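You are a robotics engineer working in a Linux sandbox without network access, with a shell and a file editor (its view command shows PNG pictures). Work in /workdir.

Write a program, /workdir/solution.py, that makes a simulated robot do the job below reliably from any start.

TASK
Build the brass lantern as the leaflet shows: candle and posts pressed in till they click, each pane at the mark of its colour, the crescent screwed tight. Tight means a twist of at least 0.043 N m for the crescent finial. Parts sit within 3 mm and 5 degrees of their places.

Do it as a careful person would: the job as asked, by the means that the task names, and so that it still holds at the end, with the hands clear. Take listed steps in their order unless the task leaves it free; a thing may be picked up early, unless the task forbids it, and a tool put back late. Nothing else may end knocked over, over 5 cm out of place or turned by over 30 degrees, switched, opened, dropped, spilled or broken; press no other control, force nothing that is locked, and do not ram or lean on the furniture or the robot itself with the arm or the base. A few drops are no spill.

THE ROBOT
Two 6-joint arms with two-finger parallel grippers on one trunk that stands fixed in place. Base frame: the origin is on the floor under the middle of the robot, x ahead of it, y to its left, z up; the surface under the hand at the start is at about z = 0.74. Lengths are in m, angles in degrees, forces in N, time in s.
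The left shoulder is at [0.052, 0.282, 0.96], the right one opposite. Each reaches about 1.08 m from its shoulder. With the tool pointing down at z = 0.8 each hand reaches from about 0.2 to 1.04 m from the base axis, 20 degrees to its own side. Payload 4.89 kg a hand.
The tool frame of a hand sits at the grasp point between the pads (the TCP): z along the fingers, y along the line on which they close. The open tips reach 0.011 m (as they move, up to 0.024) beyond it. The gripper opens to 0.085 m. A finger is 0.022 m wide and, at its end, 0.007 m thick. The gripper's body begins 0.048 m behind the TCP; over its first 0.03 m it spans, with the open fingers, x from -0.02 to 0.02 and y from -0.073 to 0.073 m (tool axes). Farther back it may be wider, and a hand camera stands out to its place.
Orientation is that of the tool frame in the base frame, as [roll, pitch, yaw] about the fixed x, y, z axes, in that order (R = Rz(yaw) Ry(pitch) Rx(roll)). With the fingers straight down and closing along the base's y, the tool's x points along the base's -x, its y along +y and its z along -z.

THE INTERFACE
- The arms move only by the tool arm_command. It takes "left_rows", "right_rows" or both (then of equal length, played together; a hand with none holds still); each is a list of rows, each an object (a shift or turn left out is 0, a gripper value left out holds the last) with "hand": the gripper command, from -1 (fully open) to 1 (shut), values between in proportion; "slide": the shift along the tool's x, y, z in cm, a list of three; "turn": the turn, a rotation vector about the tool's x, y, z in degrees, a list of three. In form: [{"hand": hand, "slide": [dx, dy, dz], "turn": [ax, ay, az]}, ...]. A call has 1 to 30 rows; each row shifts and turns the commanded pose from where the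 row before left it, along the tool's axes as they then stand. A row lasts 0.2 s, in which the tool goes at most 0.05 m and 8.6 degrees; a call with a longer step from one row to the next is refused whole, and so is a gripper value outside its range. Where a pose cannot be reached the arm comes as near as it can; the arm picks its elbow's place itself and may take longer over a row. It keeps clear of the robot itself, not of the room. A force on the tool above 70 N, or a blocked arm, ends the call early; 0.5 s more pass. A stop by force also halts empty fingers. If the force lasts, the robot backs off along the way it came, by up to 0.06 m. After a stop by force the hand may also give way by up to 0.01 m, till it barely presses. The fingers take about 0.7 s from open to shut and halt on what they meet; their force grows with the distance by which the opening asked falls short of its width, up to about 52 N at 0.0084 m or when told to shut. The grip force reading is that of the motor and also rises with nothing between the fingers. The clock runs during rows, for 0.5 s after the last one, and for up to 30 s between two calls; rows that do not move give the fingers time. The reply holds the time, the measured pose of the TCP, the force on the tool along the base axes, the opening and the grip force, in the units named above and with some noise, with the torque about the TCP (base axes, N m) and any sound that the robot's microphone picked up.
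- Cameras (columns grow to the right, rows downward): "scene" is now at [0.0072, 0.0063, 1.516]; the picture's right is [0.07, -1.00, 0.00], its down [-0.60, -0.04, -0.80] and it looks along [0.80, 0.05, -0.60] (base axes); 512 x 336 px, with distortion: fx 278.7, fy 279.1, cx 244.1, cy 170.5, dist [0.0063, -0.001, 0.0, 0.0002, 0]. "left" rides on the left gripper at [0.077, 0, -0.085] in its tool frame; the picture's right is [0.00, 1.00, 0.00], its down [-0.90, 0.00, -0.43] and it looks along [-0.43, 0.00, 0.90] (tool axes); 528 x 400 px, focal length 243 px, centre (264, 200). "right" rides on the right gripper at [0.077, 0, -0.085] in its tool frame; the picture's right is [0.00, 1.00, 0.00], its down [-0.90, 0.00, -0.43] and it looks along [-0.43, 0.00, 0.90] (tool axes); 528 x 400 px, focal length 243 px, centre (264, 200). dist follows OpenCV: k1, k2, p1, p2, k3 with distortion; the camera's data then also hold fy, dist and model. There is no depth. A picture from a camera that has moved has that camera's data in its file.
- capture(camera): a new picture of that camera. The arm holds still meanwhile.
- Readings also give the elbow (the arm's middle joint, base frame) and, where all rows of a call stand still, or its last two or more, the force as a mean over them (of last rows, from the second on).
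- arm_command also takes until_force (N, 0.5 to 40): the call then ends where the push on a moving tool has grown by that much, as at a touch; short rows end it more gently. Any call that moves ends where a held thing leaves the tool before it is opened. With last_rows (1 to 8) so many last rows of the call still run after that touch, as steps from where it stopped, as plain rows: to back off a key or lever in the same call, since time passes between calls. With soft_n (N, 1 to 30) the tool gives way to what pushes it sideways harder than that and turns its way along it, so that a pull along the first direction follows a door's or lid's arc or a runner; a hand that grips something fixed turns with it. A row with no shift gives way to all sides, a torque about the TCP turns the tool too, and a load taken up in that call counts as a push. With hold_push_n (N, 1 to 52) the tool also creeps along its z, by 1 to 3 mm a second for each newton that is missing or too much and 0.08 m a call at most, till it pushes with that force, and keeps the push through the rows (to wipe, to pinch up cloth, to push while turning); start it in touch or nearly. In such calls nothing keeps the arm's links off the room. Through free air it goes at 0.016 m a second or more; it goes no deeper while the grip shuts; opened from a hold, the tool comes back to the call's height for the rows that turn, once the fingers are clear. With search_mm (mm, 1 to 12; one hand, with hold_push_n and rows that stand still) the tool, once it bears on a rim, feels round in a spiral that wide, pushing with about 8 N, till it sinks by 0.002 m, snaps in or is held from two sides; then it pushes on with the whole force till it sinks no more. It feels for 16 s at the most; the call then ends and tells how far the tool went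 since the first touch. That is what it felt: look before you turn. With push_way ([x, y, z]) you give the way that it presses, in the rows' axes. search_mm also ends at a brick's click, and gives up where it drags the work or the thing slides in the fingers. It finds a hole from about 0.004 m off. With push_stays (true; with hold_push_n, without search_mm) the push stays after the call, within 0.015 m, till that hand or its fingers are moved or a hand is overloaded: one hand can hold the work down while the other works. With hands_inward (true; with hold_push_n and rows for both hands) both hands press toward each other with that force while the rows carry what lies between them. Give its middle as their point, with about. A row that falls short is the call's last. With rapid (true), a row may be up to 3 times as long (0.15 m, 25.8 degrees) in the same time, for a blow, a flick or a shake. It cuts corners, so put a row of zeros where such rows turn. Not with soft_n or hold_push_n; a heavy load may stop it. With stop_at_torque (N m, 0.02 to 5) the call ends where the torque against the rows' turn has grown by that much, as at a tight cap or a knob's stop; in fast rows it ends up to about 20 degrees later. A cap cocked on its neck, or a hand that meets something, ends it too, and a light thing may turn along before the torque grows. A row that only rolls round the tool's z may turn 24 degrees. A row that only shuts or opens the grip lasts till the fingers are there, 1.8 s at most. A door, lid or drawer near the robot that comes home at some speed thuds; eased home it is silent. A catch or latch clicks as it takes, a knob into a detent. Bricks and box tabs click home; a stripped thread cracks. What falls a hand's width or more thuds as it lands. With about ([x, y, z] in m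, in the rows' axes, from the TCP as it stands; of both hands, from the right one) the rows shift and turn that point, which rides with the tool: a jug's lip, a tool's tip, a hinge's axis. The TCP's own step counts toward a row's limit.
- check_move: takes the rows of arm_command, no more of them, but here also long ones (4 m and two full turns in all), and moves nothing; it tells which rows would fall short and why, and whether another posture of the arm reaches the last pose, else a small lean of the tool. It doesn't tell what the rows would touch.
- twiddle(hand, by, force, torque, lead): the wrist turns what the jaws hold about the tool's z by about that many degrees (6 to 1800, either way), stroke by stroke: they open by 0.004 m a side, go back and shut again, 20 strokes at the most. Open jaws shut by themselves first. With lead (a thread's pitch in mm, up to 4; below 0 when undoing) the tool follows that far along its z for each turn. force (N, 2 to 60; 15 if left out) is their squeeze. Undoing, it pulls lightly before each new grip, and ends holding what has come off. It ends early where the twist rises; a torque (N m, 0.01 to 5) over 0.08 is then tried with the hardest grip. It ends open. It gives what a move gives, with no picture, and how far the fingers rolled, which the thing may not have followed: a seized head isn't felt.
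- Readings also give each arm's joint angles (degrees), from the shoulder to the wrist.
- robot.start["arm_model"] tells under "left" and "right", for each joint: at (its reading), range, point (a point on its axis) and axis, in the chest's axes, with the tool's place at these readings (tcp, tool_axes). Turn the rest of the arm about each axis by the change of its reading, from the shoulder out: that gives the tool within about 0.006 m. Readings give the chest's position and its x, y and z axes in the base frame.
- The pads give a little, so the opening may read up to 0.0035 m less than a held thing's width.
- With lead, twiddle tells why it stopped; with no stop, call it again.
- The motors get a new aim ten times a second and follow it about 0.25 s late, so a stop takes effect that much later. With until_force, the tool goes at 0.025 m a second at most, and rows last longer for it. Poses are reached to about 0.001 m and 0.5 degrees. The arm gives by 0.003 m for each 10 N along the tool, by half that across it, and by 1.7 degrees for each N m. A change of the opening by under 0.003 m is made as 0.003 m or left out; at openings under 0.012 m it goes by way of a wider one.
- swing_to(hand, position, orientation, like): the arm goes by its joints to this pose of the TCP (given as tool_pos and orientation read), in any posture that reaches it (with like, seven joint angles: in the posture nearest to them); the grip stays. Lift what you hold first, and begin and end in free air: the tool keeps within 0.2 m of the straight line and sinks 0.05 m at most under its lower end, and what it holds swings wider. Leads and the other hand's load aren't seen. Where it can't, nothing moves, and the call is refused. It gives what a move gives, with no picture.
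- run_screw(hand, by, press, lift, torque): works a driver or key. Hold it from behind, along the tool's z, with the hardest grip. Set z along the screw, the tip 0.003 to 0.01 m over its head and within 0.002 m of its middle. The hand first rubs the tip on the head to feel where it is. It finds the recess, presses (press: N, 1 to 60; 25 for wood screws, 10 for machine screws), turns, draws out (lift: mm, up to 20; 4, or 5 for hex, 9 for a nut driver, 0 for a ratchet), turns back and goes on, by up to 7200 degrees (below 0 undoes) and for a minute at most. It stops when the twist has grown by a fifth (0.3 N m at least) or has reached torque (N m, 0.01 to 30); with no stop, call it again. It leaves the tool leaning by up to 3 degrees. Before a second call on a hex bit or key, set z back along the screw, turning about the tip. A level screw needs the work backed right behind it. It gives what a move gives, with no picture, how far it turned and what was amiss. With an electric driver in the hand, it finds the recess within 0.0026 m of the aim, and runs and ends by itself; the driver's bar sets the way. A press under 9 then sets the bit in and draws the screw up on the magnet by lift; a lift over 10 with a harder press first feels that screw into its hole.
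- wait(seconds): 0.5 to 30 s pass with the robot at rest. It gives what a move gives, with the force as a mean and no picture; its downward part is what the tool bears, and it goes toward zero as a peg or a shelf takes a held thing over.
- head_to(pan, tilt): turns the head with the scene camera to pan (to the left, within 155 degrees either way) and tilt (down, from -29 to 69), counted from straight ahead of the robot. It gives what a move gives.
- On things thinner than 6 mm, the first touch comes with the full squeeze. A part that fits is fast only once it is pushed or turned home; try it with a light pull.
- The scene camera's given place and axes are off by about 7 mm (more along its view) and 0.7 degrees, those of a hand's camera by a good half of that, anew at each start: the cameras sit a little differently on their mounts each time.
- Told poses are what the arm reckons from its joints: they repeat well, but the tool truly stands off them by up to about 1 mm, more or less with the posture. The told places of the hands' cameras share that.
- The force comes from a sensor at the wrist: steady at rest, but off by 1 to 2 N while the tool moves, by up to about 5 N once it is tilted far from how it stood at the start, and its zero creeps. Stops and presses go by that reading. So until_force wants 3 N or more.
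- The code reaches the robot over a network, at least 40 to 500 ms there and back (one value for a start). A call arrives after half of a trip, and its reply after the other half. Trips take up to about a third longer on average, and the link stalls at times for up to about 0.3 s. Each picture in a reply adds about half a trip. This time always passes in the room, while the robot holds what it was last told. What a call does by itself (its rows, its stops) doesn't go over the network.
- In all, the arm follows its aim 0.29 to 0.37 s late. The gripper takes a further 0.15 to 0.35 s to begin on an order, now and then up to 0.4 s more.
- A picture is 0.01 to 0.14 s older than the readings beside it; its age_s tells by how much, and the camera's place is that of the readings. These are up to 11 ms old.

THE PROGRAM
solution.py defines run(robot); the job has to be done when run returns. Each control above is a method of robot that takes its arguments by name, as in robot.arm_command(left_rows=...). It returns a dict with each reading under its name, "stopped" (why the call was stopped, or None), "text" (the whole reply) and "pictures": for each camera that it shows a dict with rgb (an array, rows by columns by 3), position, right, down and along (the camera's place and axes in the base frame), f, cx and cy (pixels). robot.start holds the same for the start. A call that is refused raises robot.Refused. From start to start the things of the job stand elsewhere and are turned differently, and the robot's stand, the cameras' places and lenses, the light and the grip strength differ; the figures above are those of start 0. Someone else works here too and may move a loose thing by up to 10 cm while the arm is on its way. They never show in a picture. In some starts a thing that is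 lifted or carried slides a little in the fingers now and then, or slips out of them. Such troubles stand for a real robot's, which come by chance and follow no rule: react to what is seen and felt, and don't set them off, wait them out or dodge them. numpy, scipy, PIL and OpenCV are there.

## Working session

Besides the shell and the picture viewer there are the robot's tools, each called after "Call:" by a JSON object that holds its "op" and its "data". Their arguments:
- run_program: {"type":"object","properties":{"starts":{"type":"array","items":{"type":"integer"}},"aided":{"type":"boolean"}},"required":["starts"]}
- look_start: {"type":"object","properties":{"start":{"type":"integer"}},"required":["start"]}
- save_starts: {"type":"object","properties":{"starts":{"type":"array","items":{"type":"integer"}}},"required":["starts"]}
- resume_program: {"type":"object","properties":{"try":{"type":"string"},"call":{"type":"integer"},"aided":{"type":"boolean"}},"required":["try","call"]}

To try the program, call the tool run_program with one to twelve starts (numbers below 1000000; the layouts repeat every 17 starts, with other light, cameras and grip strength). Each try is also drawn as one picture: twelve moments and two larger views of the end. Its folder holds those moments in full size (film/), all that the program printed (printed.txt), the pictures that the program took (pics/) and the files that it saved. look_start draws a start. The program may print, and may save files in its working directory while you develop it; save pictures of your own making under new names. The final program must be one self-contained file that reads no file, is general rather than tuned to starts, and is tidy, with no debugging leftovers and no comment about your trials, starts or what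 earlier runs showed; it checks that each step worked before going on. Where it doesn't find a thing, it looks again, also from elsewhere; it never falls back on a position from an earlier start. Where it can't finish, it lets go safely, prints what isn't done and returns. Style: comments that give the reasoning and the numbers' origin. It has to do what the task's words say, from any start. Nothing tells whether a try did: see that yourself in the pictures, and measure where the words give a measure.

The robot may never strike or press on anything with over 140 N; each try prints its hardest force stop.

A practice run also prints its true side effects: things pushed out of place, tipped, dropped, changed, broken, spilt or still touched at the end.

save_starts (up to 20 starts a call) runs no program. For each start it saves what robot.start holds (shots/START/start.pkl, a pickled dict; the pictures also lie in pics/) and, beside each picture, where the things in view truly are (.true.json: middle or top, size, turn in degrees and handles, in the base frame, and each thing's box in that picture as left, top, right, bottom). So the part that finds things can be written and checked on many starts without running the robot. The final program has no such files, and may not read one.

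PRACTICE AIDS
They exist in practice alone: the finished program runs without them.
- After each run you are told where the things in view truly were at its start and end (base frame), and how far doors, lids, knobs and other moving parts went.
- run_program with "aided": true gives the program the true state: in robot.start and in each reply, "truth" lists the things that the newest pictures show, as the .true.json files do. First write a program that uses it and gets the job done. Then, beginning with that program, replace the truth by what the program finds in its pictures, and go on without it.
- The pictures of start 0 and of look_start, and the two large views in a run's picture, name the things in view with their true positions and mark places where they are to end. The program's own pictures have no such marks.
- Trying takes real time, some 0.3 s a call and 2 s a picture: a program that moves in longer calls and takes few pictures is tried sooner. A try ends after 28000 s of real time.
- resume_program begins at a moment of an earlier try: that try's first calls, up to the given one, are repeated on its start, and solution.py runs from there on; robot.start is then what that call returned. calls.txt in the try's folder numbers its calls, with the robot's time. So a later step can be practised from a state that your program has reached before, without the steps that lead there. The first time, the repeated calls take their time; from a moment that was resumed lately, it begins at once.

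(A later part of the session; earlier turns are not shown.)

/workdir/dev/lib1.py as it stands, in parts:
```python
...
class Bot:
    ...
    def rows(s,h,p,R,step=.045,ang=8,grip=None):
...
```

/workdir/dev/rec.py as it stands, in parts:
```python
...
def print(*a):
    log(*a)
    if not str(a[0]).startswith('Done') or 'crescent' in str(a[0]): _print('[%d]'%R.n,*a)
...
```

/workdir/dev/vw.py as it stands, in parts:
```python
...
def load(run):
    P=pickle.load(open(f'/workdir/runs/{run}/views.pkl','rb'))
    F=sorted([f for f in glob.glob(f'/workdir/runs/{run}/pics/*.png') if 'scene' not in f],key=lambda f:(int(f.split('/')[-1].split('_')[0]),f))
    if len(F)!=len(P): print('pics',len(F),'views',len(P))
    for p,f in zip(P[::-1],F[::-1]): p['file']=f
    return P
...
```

```bash
cd /workdir && cat /tmp/plan1.txt | tail -40 && wc -l src/*.py && grep -n "is_tight" src/*.py
```

```text
== layout 0 [('base', [0.86, -0.03]), ('post rack', [0.82, 0.28]), ('pane rack', [0.86, -0.27]), ('crown', [0.99, 0.15]), ('dome', [1.01, -0.22]), ('candle', [0.83, 0.12]), ('finial', [0.65, -0.22])]
  hand over candle
  hand over finial
clock 1016 calls 412 pics 0 unseated: [] base [ 0.681 -0.024]
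cpu 88
== layout 1 [('base', [0.86, 0.01]), ('post rack', [0.84, 0.29]), ('pane rack', [0.8, -0.21]), ('crown', [0.99, 0.22]), ('dome', [1.03, -0.06]), ('candle', [0.75, 0.16]), ('finial', [0.71, 0.08])]
  hand over candle
  hand over finial
clock 1033 calls 421 pics 0 unseated: [] base [0.681 0.018]
cpu 99
== layout 2 [('base', [0.84, -0.03]), ('post rack', [0.88, 0.32]), ('pane rack', [0.93, -0.26]), ('crown', [1.02, 0.14]), ('dome', [1.0, -0.04]), ('candle', [0.85, 0.19]), ('finial', [0.68, -0.11])]
  hand over candle
!! released in the air pane (np.float64(-0.0042662027870625), False)
Trying again: the pane had to be moved to where it can be gripped well.
!! released in the air pane (np.float64(-0.004266163447511772), False)
Trying again: the pane had to be moved to where it can be gripped well.
!! released in the air pane (np.float64(-0.00426620989723373), False)
Trying again: the pane had to be moved to where it can be gripped well.
  hand over finial
clock 1136 calls 451 pics 0 unseated: [] base [0.702 0.081]
cpu 112
== layout 3 [('base', [0.91, -0.18]), ('post rack', [0.81, 0.13]), ('pane rack', [0.9, -0.45]), ('crown', [0.99, 0.03]), ('dome', [1.06, -0.12]), ('candle', [0.71, -0.07]), ('finial', [0.72, -0.17])]
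  hand over candle
  hand over finial
clock 1050 calls 415 pics 0 unseated: [] base [0.618 0.081]
cpu 127
== layout 4 [('base', [0.76, -0.08]), ('post rack', [0.78, 0.26]), ('pane rack', [0.81, -0.31]), ('crown', [0.95, 0.19]), ('dome', [0.98, -0.07]), ('candle', [0.82, 0.12]), ('finial', [1.03, -0.22])]
  hand over candle
  hand over finial
clock 1016 calls 410 pics 0 unseated: [] base [ 0.702 -0.024]
cpu 82
== layout 5 [('base', [0.89, -0.07]), ('post rack', [0.83, 0.26]), ('pane rack', [0.81, -0.38]), ('crown', [1.02, 0.23]), ('dome', [0.95, -0.4]), ('candle', [0.85, 0.04]), ('finial', [0.82, -0.24])]
  hand over candle
  hand over finial
clock 1034 calls 413 pics 0 unseated: [] base [ 0.702 -0.003]
cpu 88
   277 src/a_shapes.py
   112 src/b_robot.py
   452 src/c_vision.py
   309 src/d_cell.py
   234 src/e_finder.py
   247 src/f_hands.py
   348 src/g_job.py
  1979 total
src/g_job.py:292:        while not (stopped and self.is_tight(arm)) and strokes < 24:
src/g_job.py:319:    def is_tight(self, arm):
```

```bash
cd /workdir && sed -n 1,330p src/g_job.py
```

```text
# ---------------------------------------------------------------------------------------------
# The job
# ---------------------------------------------------------------------------------------------

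# Where the parts' feet end up in the base's frame, felt by the hands on the finished lantern.
CANDLE_SEAT, CROWN_SEAT, DOME_SEAT, FINIAL_SEAT = (shift(z=mm * MM) for mm in (12.5, 108, 113.8, 187.8))
POST_SEATS = [turn("z", 60 * corner) @ shift(SOCKET_RADIUS, 0, 14.5 * MM) for corner in range(6)]
PANE_SEATS = [turn("z", 30 + 60 * side) @ shift(SLOT_RADIUS, 0, 12 * MM) @ turn("z", 90) for side in range(6)]
THREAD = 6.5 * MM  # the finial's way down the stud, about six turns
WORK_PLACE = (0.69, 0)  # both hands reach it from straight above, even at the finial's height
# Where to feel for a place that a part has missed (mm, mm, degrees); the lead-ins are over 1 mm wide.
FEELS = [(0, 0, 0), (0, 0, 2.5), (0, 0, -2.5), (1.3, 0, 0), (-1.3, 0, 0), (0, 1.3, 0), (0, -1.3, 0), (0, 0, 5), (0, 0, -5),
         (2.5, 0, 0), (-2.5, 0, 0), (1.3, 2.2, 0), (-1.3, -2.2, 0), (-1.3, 2.2, 0), (1.3, -2.2, 0)]
TRIES = 14


class Job:
    def __init__(self, robot):
        self.cell = Cell(robot)
        self.finder = Finder(self.cell)
        self.hands = Hands(self.cell, self.finder)
        self.base = self.finder.base
        self.to_do = ["base", "candle", "posts", "panes", "crown", "dome", "crescent"]

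    def persist(self, step, *args):
        """Repeats a step until it works; each try begins from what the last one left."""
        for self.cell.setbacks in range(TRIES):
            try:
                self.finder.clear_doubts()
                return step(*args)
            except Trouble as trouble:
                if self.cell.setbacks == TRIES - 1 or isinstance(trouble, Lost):
                    raise
                print(f"Trying again: {trouble}.")

    def build(self):
        finder, loose = self.finder, self.finder.loose
        finder.survey()
        self.persist(self.place_base)
        self.persist(finder.calibrate)
        self.done("base")
        self.add(loose["candle"], CANDLE_SEAT)
        self.done("candle")
        # The racks' near rows first, and the places farthest from the rack first, so that the hand passes over little.
        for post, seat in zip(sorted(finder.posts, key=lambda post: post.middle[0]), self.far_first(POST_SEATS, finder.posts)):
            self.add(post, POST_SEATS[seat])
        self.done("posts")
        free = self.far_first(PANE_SEATS, finder.panes)
        for pane in sorted(finder.panes, key=lambda pane: pane.middle[0]):
            side = next(side for side in free if finder.marks[side] == pane.colour)
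            free.remove(side)
            self.add(pane, PANE_SEATS[side])
        self.done("panes")
        for name, step, seat in (("crown", "crown", CROWN_SEAT), ("dome", "dome", DOME_SEAT), ("finial", "crescent", FINIAL_SEAT)):
            self.add(loose[name], seat)
            self.done(step)

    def far_first(self, seats, parts):
        rack = np.mean([part.middle for part in parts], 0)
        return sorted(range(len(seats)), key=lambda k: -np.linalg.norm((self.base.frame @ seats[k])[:3, 3] - rack))

    def add(self, thing, seat):
        thing.berths.append((self.base, seat))
        self.persist(self.install, thing, seat)

    def done(self, step):
        self.to_do.remove(step)
        print(f"Done: {step}.")

    def place_base(self):
        """Sets the base where both hands reach it and there is room round it, if need be by moving loose parts."""
        finder, loose = self.finder, list(self.finder.loose.values())
        spot = finder.clear_spots(self.base, WORK_PLACE, movable=loose)[0]
        site = Thing("base", on_table(*spot, yaw_of(self.base.frame)))
        for thing in loose:
            nearest = np.linalg.norm(carry(thing.frame, thing.shape.skin)[:, :2] - spot, axis=1).min()
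            if self.cell.holder(thing) or nearest < 0.1 + 0.03 * (thing.name == "dome"):
                self.move(thing, finder.clear_spots(thing, thing.middle[:2], planned=[site]))
                finder.clear_doubts()
        if self.cell.holder(self.base) or apart(self.base.frame, site.frame)[0] > 0.025:
            self.move(self.base, [spot] + finder.clear_spots(self.base, spot))

    def move(self, thing, spots):
        if not self.cell.holder(thing):
            arm, grasp = next(self.hands.picks(thing, top_grasps(thing.kind) + side_grasps(thing)), (None, None))
            if not arm:
                drawn = thing.kind.depth and not thing.on and self.hands.drag(thing)
                raise Trouble(f"the {thing.name} had to be drawn into the open" if drawn else f"no hand can grip the {thing.name}")
            self.hands.pick(arm, thing, grasp, lift=LOW)
        self.hands.set_down(self.cell.holder(thing), spots)

    def approach(self, arm, thing, in_hand, seat):
        """The seat, turned as suits the arm, and the way from it to where the part is shown to the cameras.
        None if the hand has no room there."""
        kind, space = thing.kind, Space(self.cell, arm, spared=[thing])
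        width, room = kind.top_grip[2] * MM, kind.top_grip[3] * MM

        def tool_for(turned):
            return self.base.frame @ turned @ inverse(in_hand)

        def cost(turned):
            roll = arm.side * joints_for(arm.side, tool_for(turned))[5]
            return abs(roll + 140) if kind.name == "finial" else arm.effort(tool_for(turned)) + abs(roll) / 400

        for turned in sorted((seat @ turn("z", angle) for angle in range(0, 360, kind.period)), key=cost):
            tool = tool_for(turned)
            if lean_of(tool) > 135 and space.gap_at([tool, tool @ shift(z=-0.02), tool @ BACKED], width + 2 * room) > CLEAR:
                outward = self.base.frame[:3, :2] @ seat[:2, 3] if seat[:2, 3].any() else -tool[:3, 0] * [1, 1, 0]
                for aside, above in ((kind.aside, 0.02), (0.6 * kind.aside, 0.03), (0, 0.04)):
                    away = shift(*(aside * outward / np.linalg.norm(outward) + (kind.depth + above) * UP))
                    if space.gap_at([away @ tool], width, carry(in_hand, thing.shape.coarse_skin)) > (TIGHT if aside else 0):
                        return turned, away
        return None

    def handing(self, giver, thing, given, opening, seat):
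        """A grasp for the other hand and a pose for handing over, or None."""
        grasps = [grasp for grasp in top_grasps(thing.kind) if grasp.cost < 0.05 and share(given, opening, grasp)]
        # Best with the taker's jaws square to the giver's.
        for grasp in sorted(grasps, key=lambda grasp: round(abs(grasp.tool[:3, 1] @ given[:3, 1]), 1))[:4]:
            if self.approach(giver.other, thing, inverse(grasp.tool), seat):
                frame = self.hands.meeting(giver, thing, given, grasp)
                if frame is not None:
                    return grasp, frame
        return None

    def take(self, thing, seat):
        """Gets a part into a hand that can put it in: directly, by way of the other hand, or from a better place."""
        hands = self.hands
        for arm, grasp in hands.picks(thing, top_grasps(thing.kind)):
            if self.approach(arm, thing, inverse(grasp.tool), seat):
                return hands.pick(arm, thing, grasp)
        for arm, grasp in hands.picks(thing, side_grasps(thing)):
            if self.handing(arm, thing, grasp.tool, grasp.width, seat):
                return hands.pick(arm, thing, grasp)
        self.move(thing, self.finder.clear_spots(thing, WORK_PLACE))
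        raise Trouble(f"the {thing.name} had to be moved to where it can be gripped well")

    def install(self, thing, seat):
        cell = self.cell
        if not thing.home:
            if cell.holder(thing) and cell.holder(thing).attempts > 2:
                self.put_back(cell.holder(thing))
                raise Trouble(f"the {thing.name} is to be gripped anew")
            if not cell.holder(thing):
                self.take(thing, seat)
            arm = cell.holder(thing)
            arm.attempts += 1
            if not self.approach(arm, thing, arm.in_hand, seat):
                handing = self.handing(arm, thing, inverse(arm.in_hand), arm.opening, seat)
                if not handing:
                    self.put_back(arm)
                    raise Trouble(f"the {thing.name} can't be put in as it is held")
                self.hands.hand_over(arm, *handing)
                arm.other.attempts += 1
            self.insert(cell.holder(thing), thing, seat)
        if thing.kind.press and not thing.clicked:
            self.push_home(thing)
        self.check(thing)

    def watch(self, arm, tools):
        """Brings the other hand's camera to where it adds most to the arm's own, clear of the arm's coming poses.
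        The load will be measured at the first two of them."""
        cell, watcher, thing = self.cell, arm.other, arm.load
        swept = np.vstack([arm.balls(tool, arm.opening + 0.02) for tool in tools])
        space = Space(cell, watcher, spared=[thing], beside=swept)
        point = np.mean([(tool @ arm.in_hand)[:3, 3] for tool in tools[:2]], 0) + 0.03 * UP
        stations = [watcher.tool] + [viewpoint(point, heading * watcher.side, tilt, distance) for heading, tilt, distance
                                     in product((0, 30, 60, 90, 115), (20, 35), (0.23, 0.29))]
        stations = [station for station in stations if space.gap_at([station], FULL_OPENING) > 0.015]
        costs = np.array([0.25 * watcher.effort(station) + cell.whim() for station in stations])
        for tool in tools[:2]:
            thing.frame = tool @ arm.in_hand
            own = evidence(Sight(arm.eye, tool, arm.balls(tool)), thing, cell.things)
            for k, station in enumerate(stations):
                sight = Sight(watcher.eye, station, np.vstack([arm.balls(tool), watcher.balls(station, FULL_OPENING)]))
                costs[k] += 0.5 * vagueness(own + evidence(sight, thing, cell.things), thing)
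        thing.frame = arm.tool @ arm.in_hand
        for k in np.argsort(costs):
            if k == 0 and stations[0] is watcher.tool or cell.go(watcher, stations[k]):
                if watcher.opening < FULL_OPENING - 3 * MM:
                    cell.jaws(watcher, FULL_OPENING)
                return
        cell.park(watcher)

    def insert(self, arm, thing, seat):
        """Measures the load beside its place and again just over it, lowers it in, and lets go."""
        cell, hands, kind = self.cell, self.hands, thing.kind
        approach = self.approach(arm, thing, arm.in_hand, seat)
        if not approach:
            raise Trouble(f"the {thing.name} can't be put in as it is held")
        (seat, away), poised, screwed = approach, shift(z=kind.depth + 0.006), kind.name == "finial"

        def tool_at(offset, feel=np.eye(4)):
            return offset @ self.base.frame @ seat @ feel @ inverse(arm.in_hand)

        cell.travel(arm, tool_at(away))
        self.watch(arm, [arm.tool, tool_at(poised), tool_at(np.eye(4)) @ BACKED]
                   + [tool_at(np.eye(4)) @ turn("z", roll) for roll in range(0, 360, 45 if screwed else 360)])
        if not hands.measure(arm, arm, True, self.base) and arm.attempts < 3:  # in the end the touch has to tell
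            raise Trouble(f"the {thing.name} can't be made out in the hand")
        cell.glide(arm, tool_at(away))
        if cell.glide(arm, tool_at(poised), 0.005, until_force=TOUCH):
            cell.glide(arm, tool_at(away), 0.005)
            raise Trouble(f"the {thing.name} met something on the way to its place")
        hands.measure(arm, arm, False, self.base)
        # A first miss more likely comes of a slide in the fingers, which calls for measuring anew.
        for x, y, twist in [feel for feel in FEELS if kind.period != ROUND or not feel[2]] if arm.attempts > 1 else FEELS[:1]:
            feel = shift(x * MM, y * MM) @ turn("z", twist)
            cell.trim(arm, tool_at(poised, feel), arm.in_hand[:3, 3])
            thing.home, thing.clicked = self.press(arm, tool_at(shift(z=THREAD * screwed), feel), bool(kind.press))
            if thing.home:
                break
            cell.glide(arm, shift(z=max(tool_at(poised)[2, 3] - arm.tool[2, 3], 0.005)) @ arm.tool, 0.004)
        else:
            cell.glide(arm, shift(z=0.012) @ arm.tool, 0.004)
            raise Trouble(f"the {thing.name} didn't go in")
        if screwed:
            self.screw(arm)
        thing.on, thing.frame = self.base, thing.frame if screwed else self.base.frame @ seat
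        hands.let_go(arm, (kind.top_grip[2] + 2 * kind.top_grip[3]) * MM)

    def press(self, arm, seated, clicks):
        """Lowers the tool toward its seated pose, giving way sideways. Tells whether the part got down into
        its place, and whether it clicked."""
        cell = self.cell
        cell.command(arm, STILL)
        rest, cell.heard = arm.force, []
        cell.glide(arm, shift(z=-0.002) @ seated, 0.0012, until_force=TOUCH)
        cell.command(arm, STILL)
        for _ in range(30):
            push, height = arm.force - rest, arm.tool[2, 3] - seated[2, 3]
            clicked = any("snap" in sound for sound in cell.heard)
            # Heights are known to about 2 mm, an unclicked part stands 1.5 mm high, and the rims are 8 to 16 mm up.
            # A click takes up to 45 N; on a rim 8 N are enough to know.
            down = height < (5.5 if clicks else 3) * MM and push[2] > 2
            if (clicked or push[2] > 48 if clicks else down) or height < -0.01 or push[2] > 8 and not down:
                break
            sideways = np.clip(GIVE_ACROSS * push[:2], -MM, MM) * (abs(push[:2]) > 1)
            sink = 2.5 if push[2] < 1 else 1.8 if clicks and down else 1
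            cell.follow(arm, [shift(*sideways, -sink * MM) @ arm.tool], settle=True)
        push = arm.force - rest
        cell.follow(arm, [shift(*GIVE_ACROSS * push[:2], GIVE_ALONG * max(push[2] - 1.5, 0)) @ arm.tool], settle=True)
        return down or clicked, clicked

    def push_home(self, thing):
        """Presses a part in with the fingertips on its shoulder, for when it slides in the grip before it clicks."""
        cell, (level, opening) = self.cell, thing.kind.press
        grasps = [Grasp(turn("z", spin) @ turn("y", tilt) @ DOWN, (0, 0, (level + 0.5) * MM), level * MM, opening, 7)
                  for spin, tilt in product(range(0, 360, ROUND), (0, 12, -12))]
        arm, grasp = next(self.hands.picks(thing, grasps), (None, None))
        if not arm:
            raise Trouble(f"no hand can press on the {thing.name}")
        seated = thing.frame @ grasp.tool
        cell.travel(arm, seated @ BACKED, grasp.opening)
        cell.glide(arm, seated @ shift(z=-0.004), 0.005, until_force=TOUCH)
        cell.jaws(arm, opening * MM)
        thing.clicked = self.press(arm, seated, True)[1]
        cell.glide(arm, arm.tool @ shift(z=-0.003))
        self.hands.let_go(arm, grasp.opening)
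        if not thing.clicked:
            raise Trouble(f"the {thing.name} didn't click")

    def check(self, thing):
        """Makes sure by both cameras, and in doubt from more sides, that the part has stayed where it was felt to go in."""
        cell, within = self.cell, inverse(self.base.frame) @ thing.frame

        def astray():
            return np.linalg.norm(thing.middle - carry(self.base.frame @ within, thing.shape.middle)) > 4.5 * MM

        lantern = Guess([other for other in cell.group(self.base) if other is not thing], (2, 2, 0, 0, 0, 1))
        part = Guess([thing], (1, 1, 1, 2, 2, 3), shift(*thing.frame[:3, 3]))
        fit([part, lantern], [cell.look(arm) for arm in cell.arms], cell.things, 6)
        if thing.clicked:
            thing.frame = self.base.frame @ within
        elif thing.name != "finial" and part.points > 40 and (astray() or part.support < 0.25):
            thing.home, thing.doubted = False, True
            self.finder.clear_doubts()
            if thing.on is not self.base or astray():
                raise Trouble(f"the {thing.name} isn't seen in its place")
            thing.home = True

    def screw(self, arm):
        """Turns the finial down with a light push till it is tight. If it tightens too soon, or not at all,
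        it has not taken the thread well and is taken off again."""
        cell, finial = self.cell, arm.load
        stud, finial.home = shift(*finial.frame[:3, 3]), False
        # The first stroke is long and goes round the nut's own axis, so that the thread takes before the hand lets go.
        turns = [stud @ turn("z", -angle) @ inverse(stud) @ arm.tool for angle in np.arange(7, 130 - arm.roll, 7)]
        stopped, strokes = cell.follow(arm, turns, hold_push_n=2, stop_at_torque=0.08), 0
        while not (stopped and self.is_tight(arm)) and strokes < 24:
            if arm.roll > 110:
                self.regrip(arm, stud, -1)
                strokes += 1
            stopped = cell.command(arm, [{"turn": [0, 0, 10]}] * max(round((130 - arm.roll) / 10), 1), hold_push_n=2, stop_at_torque=0.08)
        # A sound thread takes 11 half turns after the first stroke.
        if 6 < strokes < 24:
            finial.home = True
            return
        for _ in range(strokes + 3 if strokes < 24 else 0):
            if arm.roll < 0:
                self.regrip(arm, stud, 1)
            cell.command(arm, [{"turn": [0, 0, -10]}] * 15, hold_push_n=1)
        cell.glide(arm, shift(z=0.02) @ arm.tool, 0.004)
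        raise Trouble("the finial didn't run down its thread")

    def regrip(self, arm, stud, way):
        """The open jaws roll by half a turn, come upright over the stud, and meet the crescent's faces again."""
        cell, finial, arm.load = self.cell, arm.load, None
        cell.jaws(arm, 0.045)
        upright = shift(*stud[:2, 3], arm.tool[2, 3]) @ turn("z", yaw_of(arm.tool @ DOWN)) @ DOWN
        cell.command(arm, [{"turn": [0, 0, 20 * way]}] * 9)
        cell.glide(arm, upright @ turn("z", 180))
        finial.frame = arm.tool @ inverse(top_grasps(finial.kind)[0].tool)
        arm.hold(finial)
        cell.jaws(arm, 0)

    def is_tight(self, arm):
        """Inches on through the dome's play. 0.12 N m is well over the 0.043 asked and over the sensor's noise."""
        self.cell.command(arm, STILL * 2)
        slack = arm.torque[2]
        for _ in range(14):
            self.cell.command(arm, [{"turn": [0, 0, 1]}] + STILL)
            if arm.torque[2] - slack > 0.12:
                return True
        return False

    def put_back(self, arm):
        self.hands.set_down(arm, self.finder.clear_spots(arm.load, arm.load.middle[:2]))
```

```bash
cd /workdir && sed -n 330,350p src/g_job.py && cat src/b_robot.py && cat dev/calls.py && ls runs | tail -30
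```

```text
        self.hands.set_down(arm, self.finder.clear_spots(arm.load, arm.load.middle[:2]))

    def stand_clear(self):
        for arm in self.cell.arms:
            with suppress(Trouble):
                if arm.load:
                    self.put_back(arm)
        for arm in self.cell.arms:
            with suppress(Trouble):
                self.cell.park(arm)


def run(robot):
    job = Job(robot)
    try:
        job.build()
    except (Trouble, robot.Refused) as trouble:
        print(f"Giving up: {trouble}. Not done: {', '.join(job.to_do)}.")
    job.stand_clear()


# ---------------------------------------------------------------------------------------------
# The arms as geometry. Link lengths and joint ranges are those of robot.start["arm_model"].
# ---------------------------------------------------------------------------------------------

UPPER_ARM, FOREARM, WRIST_OFFSET, WRIST_LINK, TOOL_LENGTH = 0.425, 0.392, 0.134, 0.1, 0.2418
# Narrower than the joints' ranges: short of the stretched elbow and of the wrist's singular line.
JOINT_LOW = np.array([-60, -60, 12, -55, 20, -170])
JOINT_HIGH = np.array([70, 105, 150, 200, 160, 170])
FULL_OPENING = 0.085


def shoulder(side):
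    """side is 1 for the right arm and -1 for the left."""
    return np.array([0.06, -0.42 * side, 0.96])


def joints_for(side, tool):
    """The joint angles for a tool pose with the elbow up; the elbow comes out stretched if it is too far."""
    along = tool[:3, 2]
    wrist = tool[:3, 3] - TOOL_LENGTH * along - shoulder(side)
    heading = np.arctan2(wrist[1], wrist[0]) - side * np.arcsin(min(1, WRIST_OFFSET / np.hypot(*wrist[:2])))
    ahead = np.array([np.cos(heading), np.sin(heading), 0])
    across = np.array([-ahead[1], ahead[0], 0])
    link = np.array([-along[2] * across[1], along[2] * across[0], along @ ahead])
    link /= np.linalg.norm(link) + 1e-12
    out, up = (wrist - WRIST_LINK * link) @ ahead, wrist[2] - WRIST_LINK * link[2]
    bend = (out ** 2 + up ** 2 - UPPER_ARM ** 2 - FOREARM ** 2) / (2 * UPPER_ARM * FOREARM)
    elbow = np.arccos(np.clip(bend, -1, 1))
    lift = np.arctan2(out, up) - np.arctan2(FOREARM * np.sin(elbow), UPPER_ARM + FOREARM * np.cos(elbow))
    return np.degrees([side * heading, lift, elbow, lift + elbow + np.arctan2(link[2], link @ ahead),
                       np.arccos(np.clip(side * along @ across, -1, 1)),
                       side * np.arctan2(link @ tool[:3, 1], -link @ tool[:3, 0])])


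def within_reach(joints):
    return bool(np.all(joints > JOINT_LOW) and np.all(joints < JOINT_HIGH))


def skeleton(side, joints):
    """The tool's pose and the arm's links, each as (one end, other end, radius)."""
    heading, lift, elbow, pitch, swing, roll = np.radians(joints) * [side, 1, 1, 1, 1, side]
    ahead = np.array([np.cos(heading), np.sin(heading), 0])
    across = np.array([-ahead[1], ahead[0], 0])
    inward = side * across
    bend = shoulder(side) + UPPER_ARM * (np.sin(lift) * ahead + np.cos(lift) * UP)
    end = bend + FOREARM * (np.sin(lift + elbow) * ahead + np.cos(lift + elbow) * UP)
    slope = pitch - lift - elbow
    link = np.cos(slope) * ahead + np.sin(slope) * UP
    knuckle = end + WRIST_OFFSET * inward
    wrist = knuckle + WRIST_LINK * link
    along = np.cos(swing) * inward + np.sin(swing) * (np.sin(slope) * ahead - np.cos(slope) * UP)
    x = -np.cos(roll) * link - np.sin(roll) * np.cross(along, link)
    tool = pose(wrist + TOOL_LENGTH * along, np.c_[x, np.cross(along, x), along])
    # The radii and the housings that stand out past the joints are judged from pictures of the arm. The forearm
    # is given more: it bears on things as far as 0.07 m beyond the wrist's first axis.
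    return tool, [(shoulder(side) + 0.138 * inward, bend + 0.138 * inward, 0.06),
                  (bend + 0.16 * inward, bend, 0.062), (bend, end + 0.04 * (end - bend), 0.06),
                  (end - 0.025 * inward, knuckle, 0.045), (knuckle - 0.025 * link, wrist, 0.045),
                  (wrist - 0.025 * along, wrist + 0.11 * along, 0.043)]


def tip_reach(opening):
    """How far the fingertips stand beyond the TCP: they swing forward as the jaws shut (felt on the table)."""
    return np.interp(opening, [0.01, 0.036, 0.06, 0.085], [0.0244, 0.0229, 0.0187, 0.0106])


def packed(xs, ys, zs, radius):
    """Balls (x, y, z, radius) that fill a box."""
    rows = [np.linspace(min(ends) + radius, max(ends) - radius, int(np.ceil(np.ptp(ends) / radius / 1.2 - 0.66)))
            for ends in (xs, ys, zs)]
    return [(x, y, z, radius) for x in rows[0] for y in rows[1] for z in rows[2]]


@lru_cache(None)
def gripper_balls(opening_mm):
    """The gripper in its tool frame: the task's sizes, completed from pictures of one hand by the other."""
    tip, pad = tip_reach(opening_mm * MM) / MM, opening_mm / 2
    finger = packed((-11, 11), (pad, pad + 7), (tip - 38, tip), 3.5)
    finger += [(x, y, tip, 0) for x in (-11, 11) for y in (pad, pad + 7)]
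    finger += packed((-11, 11), (pad + 4, pad + 13), (tip - 38, tip - 6.5), 4.5)
    finger += packed((-19, 19), (pad, pad + 30), (-60, tip - 37), 8)
    finger += packed((-20, 20), (25, 66 + 0.085 * opening_mm), (-100, tip - 55), 12)
    balls = finger + [(x, -y, z, r) for x, y, z, r in finger] + packed((-20, 20), (-38, 38), (-95, -48), 13)
    balls += [(0, 0, -118, 40)] + packed((35, 102), (-22, 22), (-122, -86), 12) + packed((-60, -30), (-20, 20), (-127, -81), 12)
    return np.array(balls) * MM


def hand_balls(tool, opening):
    balls = gripper_balls(round(opening / MM))
    return np.c_[carry(tool, balls[:, :3]), balls[:, 3]]


def arm_balls(side, joints, opening):
    """The tool's pose and the whole arm as balls."""
    tool, links = skeleton(side, joints)
    balls = [hand_balls(tool, opening)]
    for start, end, radius in links:
        share = np.linspace(0, 1, int(np.linalg.norm(end - start) / 0.035) + 2)[:, None]
        balls.append(np.c_[start + share * (end - start), np.full(len(share), radius)])
    return tool, np.vstack(balls)


def gap_between(one, other, enough):
    """The least gap between two sets of balls, if it is under enough."""
    def near(balls, others):
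        low, high = (others[:, :3] - others[:, 3:]).min(0), (others[:, :3] + others[:, 3:]).max(0)
        return balls[np.all((balls[:, :3] + balls[:, 3:] > low - enough) & (balls[:, :3] - balls[:, 3:] < high + enough), 1)]

    one, other = near(one, other), near(other, one)
    return (cdist(one[:, :3], other[:, :3]) - one[:, 3:] - other[:, 3]).min(initial=enough)
import pickle,numpy as np,sys
np.set_printoptions(precision=1,suppress=True,linewidth=200)
C=pickle.load(open(f'../runs/{sys.argv[1]}/calls.pkl','rb')); lo,hi=int(sys.argv[2]),int(sys.argv[3])
for c in C:
    if lo<=c['n']<=hi:
        h='left' if 'left_rows' in c['k'] else 'right'; r=c['r']; rows=c['k'][h+'_rows']
        print(c['n'],h[0],len(rows),'%.0fs'%r['clock'],np.array(r[h+'_tool_pos'])*1e3,r[h+'_orientation'],r[h+'_ft_force'],r[h+'_ft_torque'],r[h+'_width'],r.get('heard',''),(r['stopped'] or '')[:18],{k:v for k,v in c['k'].items() if 'rows' not in k})
        if len(sys.argv)>4: print('     ',' '.join('%.0f'%(10*np.linalg.norm(x.get('slide',[0]))) for x in rows))
025_start80
025_start81
025_start83
025_start84
026_start85
026_start86
027_start101
027_start87
027_start88
027_start89
027_start90
027_start91
027_start92
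027_start93
027_start94
027_start95
027_start96
027_start97
028_start100
028_start102
028_start103
028_start104
028_start105
028_start107
028_start109
028_start121
028_start87
028_start90
028_start98
028_start99
```

```bash
cd /workdir && cat src/d_cell.py
```

```text
# ---------------------------------------------------------------------------------------------
# Moving: what to keep clear of, a way round it, and the calls to the robot
# ---------------------------------------------------------------------------------------------

ROOMY = 0.04  # a gap that leaves nothing to wish for
TIGHT = 0.008  # the least gap on a journey: the arm follows late and cuts corners a little
SLIDE = 0.02  # how far a part can slide down in the fingers unnoticed: they overlap it by little more
ROW_SLIDE, ROW_TURN = 0.045, 8.0  # just under the most that a row may take
ABOVE_ALL = TABLE + 0.135  # no loose part stands higher than a post in its rack
GIVE_ALONG, GIVE_ACROSS = 0.3 * MM, 0.15 * MM  # how far the arm gives for each N, from the task
NOTHING = np.zeros((0, 3))
STILL = [{}] * 3  # rows after which the force is told as a mean


def jaw_row(opening):
    return {"hand": 1 - 2 * opening / FULL_OPENING}


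class NoWay(Trouble):
    """No clear way was found, and nothing has moved."""


class Arm:
    def __init__(self, name, side, start):
        self.name, self.side, self.eye = name, side, Eye(start["pictures"][name]["rgb"])
        self.home = shift(0.55, -0.34 * side, 1.02) @ DOWN  # out of the other's way and above all things
        self.retreat = shift(0.46, -0.42 * side, 1.1) @ DOWN  # still farther out of it
        self.other = None
        self.load, self.attempts = None, 0  # the thing that it holds, and how often it has tried to put that in
        self.gripped = self.in_hand = np.eye(4)  # the load's pose in the tool frame: at the grip, and as last measured
        self.read(start)

    def read(self, reply):
        axes = Rotation.from_euler("xyz", reply[self.name + "_orientation"], degrees=True).as_matrix()
        self.tool, self.opening = pose(reply[self.name + "_tool_pos"], axes), reply[self.name + "_width"]
        self.force, self.torque = np.array(reply[self.name + "_ft_force"]), np.array(reply[self.name + "_ft_torque"])
        self.joints = joints_for(self.side, self.tool)
        self.roll = self.side * self.joints[5]  # the wrist's turn, counted about the tool's z
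        if self.load:
            self.load.frame = self.tool @ self.in_hand

    def hold(self, thing):
        self.load, thing.on, self.attempts = thing, None, 0
        self.gripped = self.in_hand = inverse(self.tool) @ thing.frame

    def reaches(self, tool):
        return within_reach(joints_for(self.side, tool))

    def balls(self, tool=None, opening=None):
        return arm_balls(self.side, self.joints if tool is None else joints_for(self.side, tool), opening or self.opening)[1]

    def cargo(self):
        """Points on the load, in the tool frame."""
        return carry(self.in_hand, self.load.shape.coarse_skin) if self.load else NOTHING

    def effort(self, tool):
        """Roughly how far it is to a pose, in m; a turn of the wrist takes as long as 0.3 m for each radian."""
        turns = np.radians(joints_for(self.side, tool) - self.joints)[3:]
        return np.hypot(np.linalg.norm(tool[:3, 3] - self.tool[:3, 3]), 0.3 * np.linalg.norm(turns))


def padded(balls):
    """The bigger a ball, the less exactly it follows the arm."""
    return np.c_[balls[:, :3], balls[:, 3] + 0.2 * np.maximum(balls[:, 3] - 4.5 * MM, 0)]


class Space:
    """What one arm has to keep clear of: table, room, things, and the other arm if its balls are given."""

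    def __init__(self, cell, arm, spared=(), beside=None):
        things = [thing for thing in cell.things if thing is not arm.load and thing not in spared]
        self.tree = cKDTree(np.vstack([cell.backdrop] + [carry(thing.frame, thing.shape.skin) for thing in things]))
        self.arm, self.floor, self.beside = arm, cell.floor, None if beside is None else padded(beside)
        now = padded(arm.balls())
        self.left, self.right = max(cell.left, (now[:, 1] + now[:, 3]).max()), min(cell.right, (now[:, 1] - now[:, 3]).min())
        if arm.load:  # a post that topples reaches 0.11 m, and may roll on
            self.hazards = 2 * ramp(TableMap.distance_to(things), 0.11, 0) + 2 * ramp(cell.to_edge, 0.2, 0.05)

    def risk(self, tool):
        """How badly a slip could end here: hardly at all low over open cloth, worse high up or near things or the edge."""
        if not self.arm.load:
            return 0
        corners = carry(tool @ self.arm.in_hand, self.arm.load.shape.corners)
        return self.hazards[TableMap.cells(corners.mean(0))] + (corners[:, 2].min() - TABLE) / 0.1

    def snags(self, tool, cargo):
        """Whether the cargo would catch on something if it had slid down in the fingers."""
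        return np.isfinite(self.tree.query(carry(tool, cargo) - SLIDE * UP, distance_upper_bound=5 * MM)[0]).any()

    def gap(self, joints, opening, cargo=NOTHING):
        """The least gap round the arm and its cargo, up to ROOMY."""
        tool, balls = arm_balls(self.arm.side, joints, opening)
        balls = np.vstack([padded(balls), np.c_[carry(tool, cargo), np.full(len(cargo), MM)]])
        centres, radii = balls[:, :3], balls[:, 3]
        gaps = [ROOMY, (centres[:, 2] - radii)[centres[:, 0] > 0.25].min(initial=9) - self.floor,
                TIGHT + (np.minimum(self.left - centres[:, 1], centres[:, 1] - self.right) - radii).min()]
        for some in (radii < 0.02, radii >= 0.02):
            distance = self.tree.query(centres[some], distance_upper_bound=ROOMY + radii[some].max())[0]
            gaps.append((distance - radii[some]).min())
        if self.beside is not None:
            gaps.append(gap_between(balls, self.beside, ROOMY))
        return min(gaps)

    def gap_at(self, tools, opening, cargo=NOTHING):
        """The least gap over some tool poses; far below zero if one is out of reach."""
        postures = [joints_for(self.arm.side, tool) for tool in tools]
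        return min(self.gap(joints, opening, cargo) for joints in postures) if all(map(within_reach, postures)) else -1


def line(start, end, pace, turn_pace=ROW_TURN):
    """Poses along the straight line after start, no farther apart than the paces."""
    distance, angle = apart(start, end)
    count, step = int(max(distance / pace, angle / turn_pace)) + 1, step_between(start, end)
    return [nudged(start, step * (k + 1) / count) for k in range(count)]


def waypoints(arm, goal, dice):
    """Joint angles by way of which a journey may go: above, behind and beside its ends, and with dice some at random.
    With a load there are low ones too, in rings round the ends and the middle."""
    tools = [arm.home]
    for end in (arm.tool, goal):
        inward = (shoulder(arm.side) - end[:3, 3]) * [1, 1, 0]
        inward /= np.linalg.norm(inward)
        for rise in (0.04, 0.11, 0.2):
            raised = (shift(*(rise * UP + pull * inward)) @ end for pull in np.arange(0, 0.2, 0.02))
            tools.append(next(filter(arm.reaches, raised), end))
        tools += [end @ shift(z=-0.08), shift(*(0.03 * UP + 0.13 * inward)) @ end, pose(arm.home[:3, 3], end[:3, :3])]
        if dice:
            tools += [nudged(shift(z=0.08) @ end, dice.normal(0, [0.08] * 3 + [0.3] * 3)) for _ in range(20)]
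            tools += [shift(*(far * axis)) @ end for far in (-0.07, 0.07) for axis in (end @ arm.in_hand)[:3, :3].T]
    for share, radius in ((0, 0.08), (0, 0.17), (0.5, 0.15), (0.5, 0.28), (1, 0.1), (1, 0.2)) if arm.load else ():
        tool = nudged(arm.tool, share * step_between(arm.tool, goal))
        drop = carry(tool, arm.cargo())[:, 2].min() - TABLE - ROOMY if radius > 0.09 else 0
        tools += [shift(*carry(turn("z", heading), [radius, 0, -drop])) @ tool for heading in range(0, 360, 45)]
    return [joints_for(arm.side, tool) for tool in tools if arm.reaches(tool)]


def route(space, goal, dice):
    """Tool poses along a short, roomy and safe way to the goal, or None. The legs are straight in the joints' angles,
    so they stay within reach; they are tested only as the search (A*) comes to need them. From a tight end the gap
    has to widen at once; a thorough search, with dice, lets it stay as tight for a hand's width."""
    arm, opening, cargo = space.arm, space.arm.opening, space.arm.cargo()
    nodes = [arm.joints, joints_for(arm.side, goal)]
    ends = [(tool, space.gap(joints, opening, cargo)) for tool, joints in zip((arm.tool, goal), nodes)]
    if not arm.reaches(goal) or ends[1][1] < 0:
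        return None
    nodes += [joints for joints in waypoints(arm, goal, dice) if space.gap(joints, opening, cargo) > TIGHT]

    def between(a, b, share):
        return nodes[a] + share * (nodes[b] - nodes[a])

    @lru_cache(None)
    def span(a, b):
        """A leg's length, and the same weighted with the risk."""
        tools = [skeleton(arm.side, between(a, b, share))[0] for share in np.linspace(0, 1, 9 if arm.load else 4)]
        steps = [np.hypot(far, 0.3 * np.radians(angle)) + 1e-6 for far, angle in map(apart, tools, tools[1:])]
        return sum(steps), sum(step * (1 + space.risk(tool)) for step, tool in zip(steps, tools[1:]))

    def length(a, b):
        return span(min(a, b), max(a, b))[0]

    def price(a, b):
        return span(min(a, b), max(a, b))[1]

    def walk(a, b):
        """A leg's cost and poses. The steps are no longer than the gap, so nothing is missed and tight spots are slow."""
        share, cost, tools, gap = 0, price(a, b), [], space.gap(nodes[a], opening, cargo)
        while share < 1:
            step = np.clip(gap, 5 * MM, 0.025 if arm.load else ROOMY)
            share = min(share + step / length(a, b), 1)
            tools.append(skeleton(arm.side, between(a, b, share))[0])
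            gap = space.gap(between(a, b, share), opening, cargo)
            if gap < min(TIGHT, *(at_end - 1.5 * MM + 0.1 * max(apart(end, tools[-1])[0] - 0.1 * bool(dice), 0)
                                  for end, at_end in ends)):
                return None
            cost += step * (5 * (1 - gap / ROOMY) ** 2 + 30 * space.snags(tools[-1], cargo))
        return cost, tools

    queue, ways = [(0, 0, 0, 0, [])], {}
    while queue:
        _, cost, a, b, tools = heapq.heappop(queue)
        if b in ways:
            continue
        if tools is None:
            leg = walk(a, b)
            if leg:
                heapq.heappush(queue, (cost + leg[0] + length(b, 1), cost + leg[0], a, b, leg[1]))
            continue
        ways[b] = ways[a] + ways[a][-1:] + tools if b else []  # with a pause at each corner
        if b == 1:
            return ways[b]
        for c in set(range(len(nodes))) - set(ways):
            heapq.heappush(queue, (cost + 0.05 + price(b, c) + length(c, 1), cost + 0.05, b, c, None))
    return None


class Cell:
    """The robot and what is known of the things round it."""

    def __init__(self, robot):
        self.robot = robot
        self.arms = left, right = Arm("left", -1, robot.start), Arm("right", 1, robot.start)
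        left.other, right.other = right, left
        self.things, self.heard, self.to_edge = [], [], None
        self.setbacks, self.dice = 0, np.random.default_rng(0)  # how often the present step has failed
        # Until the table has been seen: stay above all parts and short of the leaflet and the side wall.
        self.floor, self.left, self.right = ABOVE_ALL, 0.59, -0.59
        self.backdrop = np.array([(1.07 + 0.27 * up, y, TABLE + up)
                                  for y, up in product(np.arange(-0.5, 0.5, 0.01), np.arange(0, 0.3, 0.01))])

    def whim(self):
        """Added to the cost of each choice, so that a step that has failed is not repeated in just the same way."""
        return 0.15 * self.setbacks * self.dice.random()

    def group(self, thing):
        """A thing with all that stands in it."""
        return [thing] + [other for other in self.things if other.on is thing]

    def vacant(self, thing):
        """Those of a part's berths in which no other stands, each as (rack or base, pose)."""
        taken = [other.frame for other in self.things if other.on and other.kind is thing.kind and other is not thing]
        return [(stand, stand.frame @ berth) for stand, berth in thing.berths
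                if all(apart(frame, stand.frame @ berth)[0] > 0.015 for frame in taken)]

    def holder(self, thing):
        return next((arm for arm in self.arms if arm.load is thing), None)

    def view(self, arm, reply):
        return View(arm.eye, arm.tool, np.vstack([arm.balls(), arm.other.balls()]), reply["pictures"][arm.name]["rgb"])

    def look(self, arm):
        """A new picture. Any thing on the table that it belies is marked for a search."""
        view = self.view(arm, self.robot.capture(camera=arm.name))
        for thing in self.things:
            if not thing.on and not self.holder(thing) and view.belies(thing):
                thing.doubted = True
        return view

    def command(self, arm, rows, **options):
        """Plays rows, and tells whether one of the stops in the options ended them."""
        opening = arm.opening
        for first in range(0, len(rows), 30):
            reply = self.robot.arm_command(**{arm.name + "_rows": rows[first:first + 30]}, **options)
            self.heard.append(reply.get("heard") or "")
            for either in self.arms:
                either.read(reply)
            if reply["stopped"]:
                break
        # A stop halts the fingers, so after one they may be empty without having shut.
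        emptied = reply["stopped"] and ("left the tool" in reply["stopped"] or arm.opening < opening - 3 * MM)
        for either in self.arms:
            if either.load and (either.opening < 2 * MM or either is arm and emptied):
                thing, either.load = either.load, None
                thing.frame = shift(*thing.middle[:2], TABLE) @ resting(thing.shape, thing.frame)
                thing.doubted = True
                raise Trouble(f"the {thing.name} slipped out of the {either.name} hand")
        if reply["stopped"] and not options:
            for thing in self.things:
                pushed = np.linalg.norm(thing.middle - arm.tool[:3, 3]) < thing.shape.radius + 0.15
                thing.doubted |= pushed and not thing.on and not self.holder(thing)
            raise Trouble(f"the {arm.name} arm was stopped: {reply['stopped']}")
        return bool(reply["stopped"])

    def follow(self, arm, tools, settle=False, **options):
        """Moves through tool poses, reckoned from the measured pose so that errors don't add up."""
        rows, last = [], arm.tool
        for tool in tools:
            for ahead in line(last, tool, ROW_SLIDE):
                step, last = step_between(last, ahead), ahead
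                rows.append({"slide": (100 * step[:3]).tolist(), "turn": np.degrees(step[3:]).tolist()})
        return self.command(arm, rows + (STILL if settle else []), **options)

    def glide(self, arm, goal, pace=0.012, **options):
        return self.follow(arm, line(arm.tool, goal, pace, ROW_TURN * pace / ROW_SLIDE * 2), **options)

    def trim(self, arm, goal, point):
        """Brings a point of the tool frame within 0.3 mm of its goal; friction leaves a move short by up to 1 mm."""
        for _ in range(3):
            if np.linalg.norm(carry(arm.tool, point) - carry(goal, point)) > 0.3 * MM:
                self.glide(arm, goal)

    def jaws(self, arm, opening):
        self.command(arm, [jaw_row(opening)])

    def go(self, arm, goal, thorough=False):
        way = route(Space(self, arm, beside=arm.other.balls()), goal, self.dice if thorough else None)
        if way:
            self.follow(arm, way)
            if apart(arm.tool, goal)[0] > 0.01:
                raise Trouble(f"the {arm.name} arm fell short of its goal")
        return bool(way)

    def park(self, arm):
        return apart(arm.tool, arm.home)[0] < 0.01 or self.go(arm, arm.home) or self.go(arm, arm.home, True)

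    def travel(self, arm, goal, opening=None):
        """Goes round all things to a pose, with the other arm moved aside if need be, and sets the empty jaws."""
        if opening and opening < arm.opening - 3 * MM:
            self.jaws(arm, opening)
        if not self.go(arm, goal):
            if not arm.other.load:
                self.park(arm.other)
            if not (self.go(arm, goal) or self.go(arm, goal, True)
                    or not arm.other.load and self.go(arm.other, arm.other.retreat) and self.go(arm, goal, True)):
                raise NoWay(f"there is no clear way for the {arm.name} arm")
        if opening and opening > arm.opening + 3 * MM:
            self.jaws(arm, opening)
```

```bash
cd /workdir/dev && cat > tq.py <<'EOF'
import pickle,numpy as np,sys,glob
for d in sorted(glob.glob('../runs/%s_*'%sys.argv[1])):
    try: C=pickle.load(open(d+'/calls.pkl','rb'))
    except Exception as e: print(d,e); continue
    idx=[i for i,c in enumerate(C) if 'stop_at_torque' in c['k']]
    if not idx: print(d,'none'); continue
    h='left' if 'left_rows' in C[idx[-1]]['k'] else 'right'
    out=[]
    for c in C[idx[-1]-5:]:
        if h+'_rows' not in c['k']: continue
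        r=c['r']; rows=c['k'][h+'_rows']
        tag='S' if 'stop_at_torque' in c['k'] else 'J' if 'hand' in rows[0] else '.' if not rows[0] else 'i' if rows[0].get('turn')==[0,0,1] else 'm'
        out.append('%s%s%.3f'%(tag,'!' if r['stopped'] else '',r[h+'_ft_torque'][2]))
    print(d[8:],len(idx),sum(1 for i in idx if C[i]['r']['stopped']),' '.join(out[:26]))
EOF
python tq.py 028; python tq.py 027
```

```text
028_start100 13 1 S0.010 J0.000 m0.030 m0.020 J0.030 S!-0.040 .-0.050 i0.000 i0.020 i0.030 i0.020 i0.060 i0.090 J0.000 J0.000 m0.000 m0.010
028_start102 13 1 S0.010 J0.010 m0.000 m0.020 J0.010 S!-0.020 .0.040 i0.060 i0.170 J0.000 J0.000 m0.000 m0.000
028_start103 13 1 S-0.010 J-0.010 m-0.010 m0.000 J-0.010 S!-0.050 .-0.030 i0.000 i0.010 i0.000 i0.050 i0.060 i0.070 i0.050 i0.100 J0.000 J0.000 m0.000 m0.000
028_start104 13 1 S-0.010 J0.000 m-0.020 m-0.020 J-0.020 S!-0.050 .-0.040 i-0.010 i0.010 i0.010 i0.060 i0.050 i0.050 i0.050 i0.040 i0.030 i0.050 i0.220 J-0.030 J-0.020 m-0.010 m-0.010
028_start105 13 1 S0.030 J0.000 m0.010 m0.020 J0.010 S!-0.010 .0.010 i0.030 i0.040 i0.030 i0.090 i0.090 i0.390 J0.010 J0.010 m0.010 m0.000
028_start107 13 1 S0.010 J0.020 m-0.020 m-0.020 J-0.020 S!-0.060 .-0.040 i0.020 i0.030 i0.020 i0.020 i0.060 i0.060 i0.230 J0.020 J0.010 m-0.020 m0.000
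028_start109 13 1 S0.040 J0.040 m0.030 m0.030 J0.050 S!0.000 .0.050 i0.060 i0.150 i0.170 J0.040 J0.040 m0.010 m0.030
028_start121 13 1 S-0.020 J-0.020 m-0.020 m-0.020 J-0.020 S!-0.060 .-0.040 i0.020 i0.040 i0.020 i0.230 J-0.030 J-0.030 m-0.030 m-0.020
028_start87 13 1 S0.020 J0.010 m-0.010 m0.000 J-0.010 S!-0.040 .-0.030 i0.010 i0.020 i0.010 i0.010 i0.050 i0.080 i0.300 J0.000 J-0.010 m-0.010 m0.010
028_start90 13 1 S0.010 J0.010 m0.010 m0.000 J-0.010 S!-0.010 .0.000 i0.030 i0.220 J0.000 J0.000 m0.010 m0.000
028_start98 13 1 S0.020 J0.000 m0.020 m0.010 J0.010 S!-0.040 .-0.020 i0.020 i0.050 i0.290 J-0.010 J0.000 m-0.010 m0.020
028_start99 13 1 S0.000 J-0.020 m-0.010 m0.000 J-0.010 S!-0.090 .-0.070 i0.000 i0.010 i0.030 i0.050 J-0.010 J-0.010 m-0.020 m0.000
027_start101 13 1 S0.000 J-0.010 m0.000 m-0.010 J-0.020 S!-0.080 .-0.040 i-0.010 i0.020 i0.030 i0.060 i0.170 J-0.010 J-0.010 m-0.020 m-0.010
../runs/027_start87 none
027_start88 13 1 S0.030 J0.020 m0.010 m0.010 J0.020 S!-0.040 .-0.020 i0.020 i0.030 i0.070 i0.140 J0.020 J0.010 m0.000 m0.020
027_start89 13 1 S0.010 J0.010 m-0.010 m-0.010 J0.000 S!0.010 .0.010 i0.030 i0.250 J0.000 J0.000 m-0.010 m0.010
../runs/027_start90 none
027_start91 13 1 S0.030 J0.030 m0.040 m0.020 J0.020 S!0.000 .0.030 i0.060 i0.050 i0.060 i0.080 i0.130 i0.190 J0.030 J0.040 m0.010 m0.020
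027_start92 13 1 S0.030 J0.040 m0.040 m0.040 J0.020 S!0.020 .0.030 i0.070 i0.150 i0.510 J0.030 J0.040 m0.030 m0.040
027_start93 13 1 S0.010 J-0.010 m0.000 m-0.010 J-0.010 S!-0.070 .-0.020 i0.010 i0.010 i0.020 i0.070 i0.260 J-0.020 J-0.030 m-0.030 m-0.010
027_start94 13 1 S0.000 J0.000 m0.010 m0.000 J-0.020 S!-0.030 .-0.020 i0.000 i0.010 i0.030 i0.050 i0.080 i0.150 J0.010 J0.020 m-0.020 m-0.020
027_start95 13 1 S0.010 J0.000 m0.000 m0.000 J0.000 S!-0.040 .-0.030 i0.010 i-0.010 i0.010 i0.070 i0.060 i0.080 i0.370 J0.000 J0.000 m-0.010 m-0.010
027_start96 13 1 S0.050 J0.050 m0.050 m0.060 J0.060 S!0.150 .0.150 i0.410 J0.050 J0.040 m0.050 m0.060
027_start97 13 1 S0.030 J0.030 m0.030 m0.030 J0.020 S!0.000 .0.000 i0.050 i0.060 i0.050 i0.080 i0.090 i0.330 J0.020 J0.020 m0.020 m0.020
```

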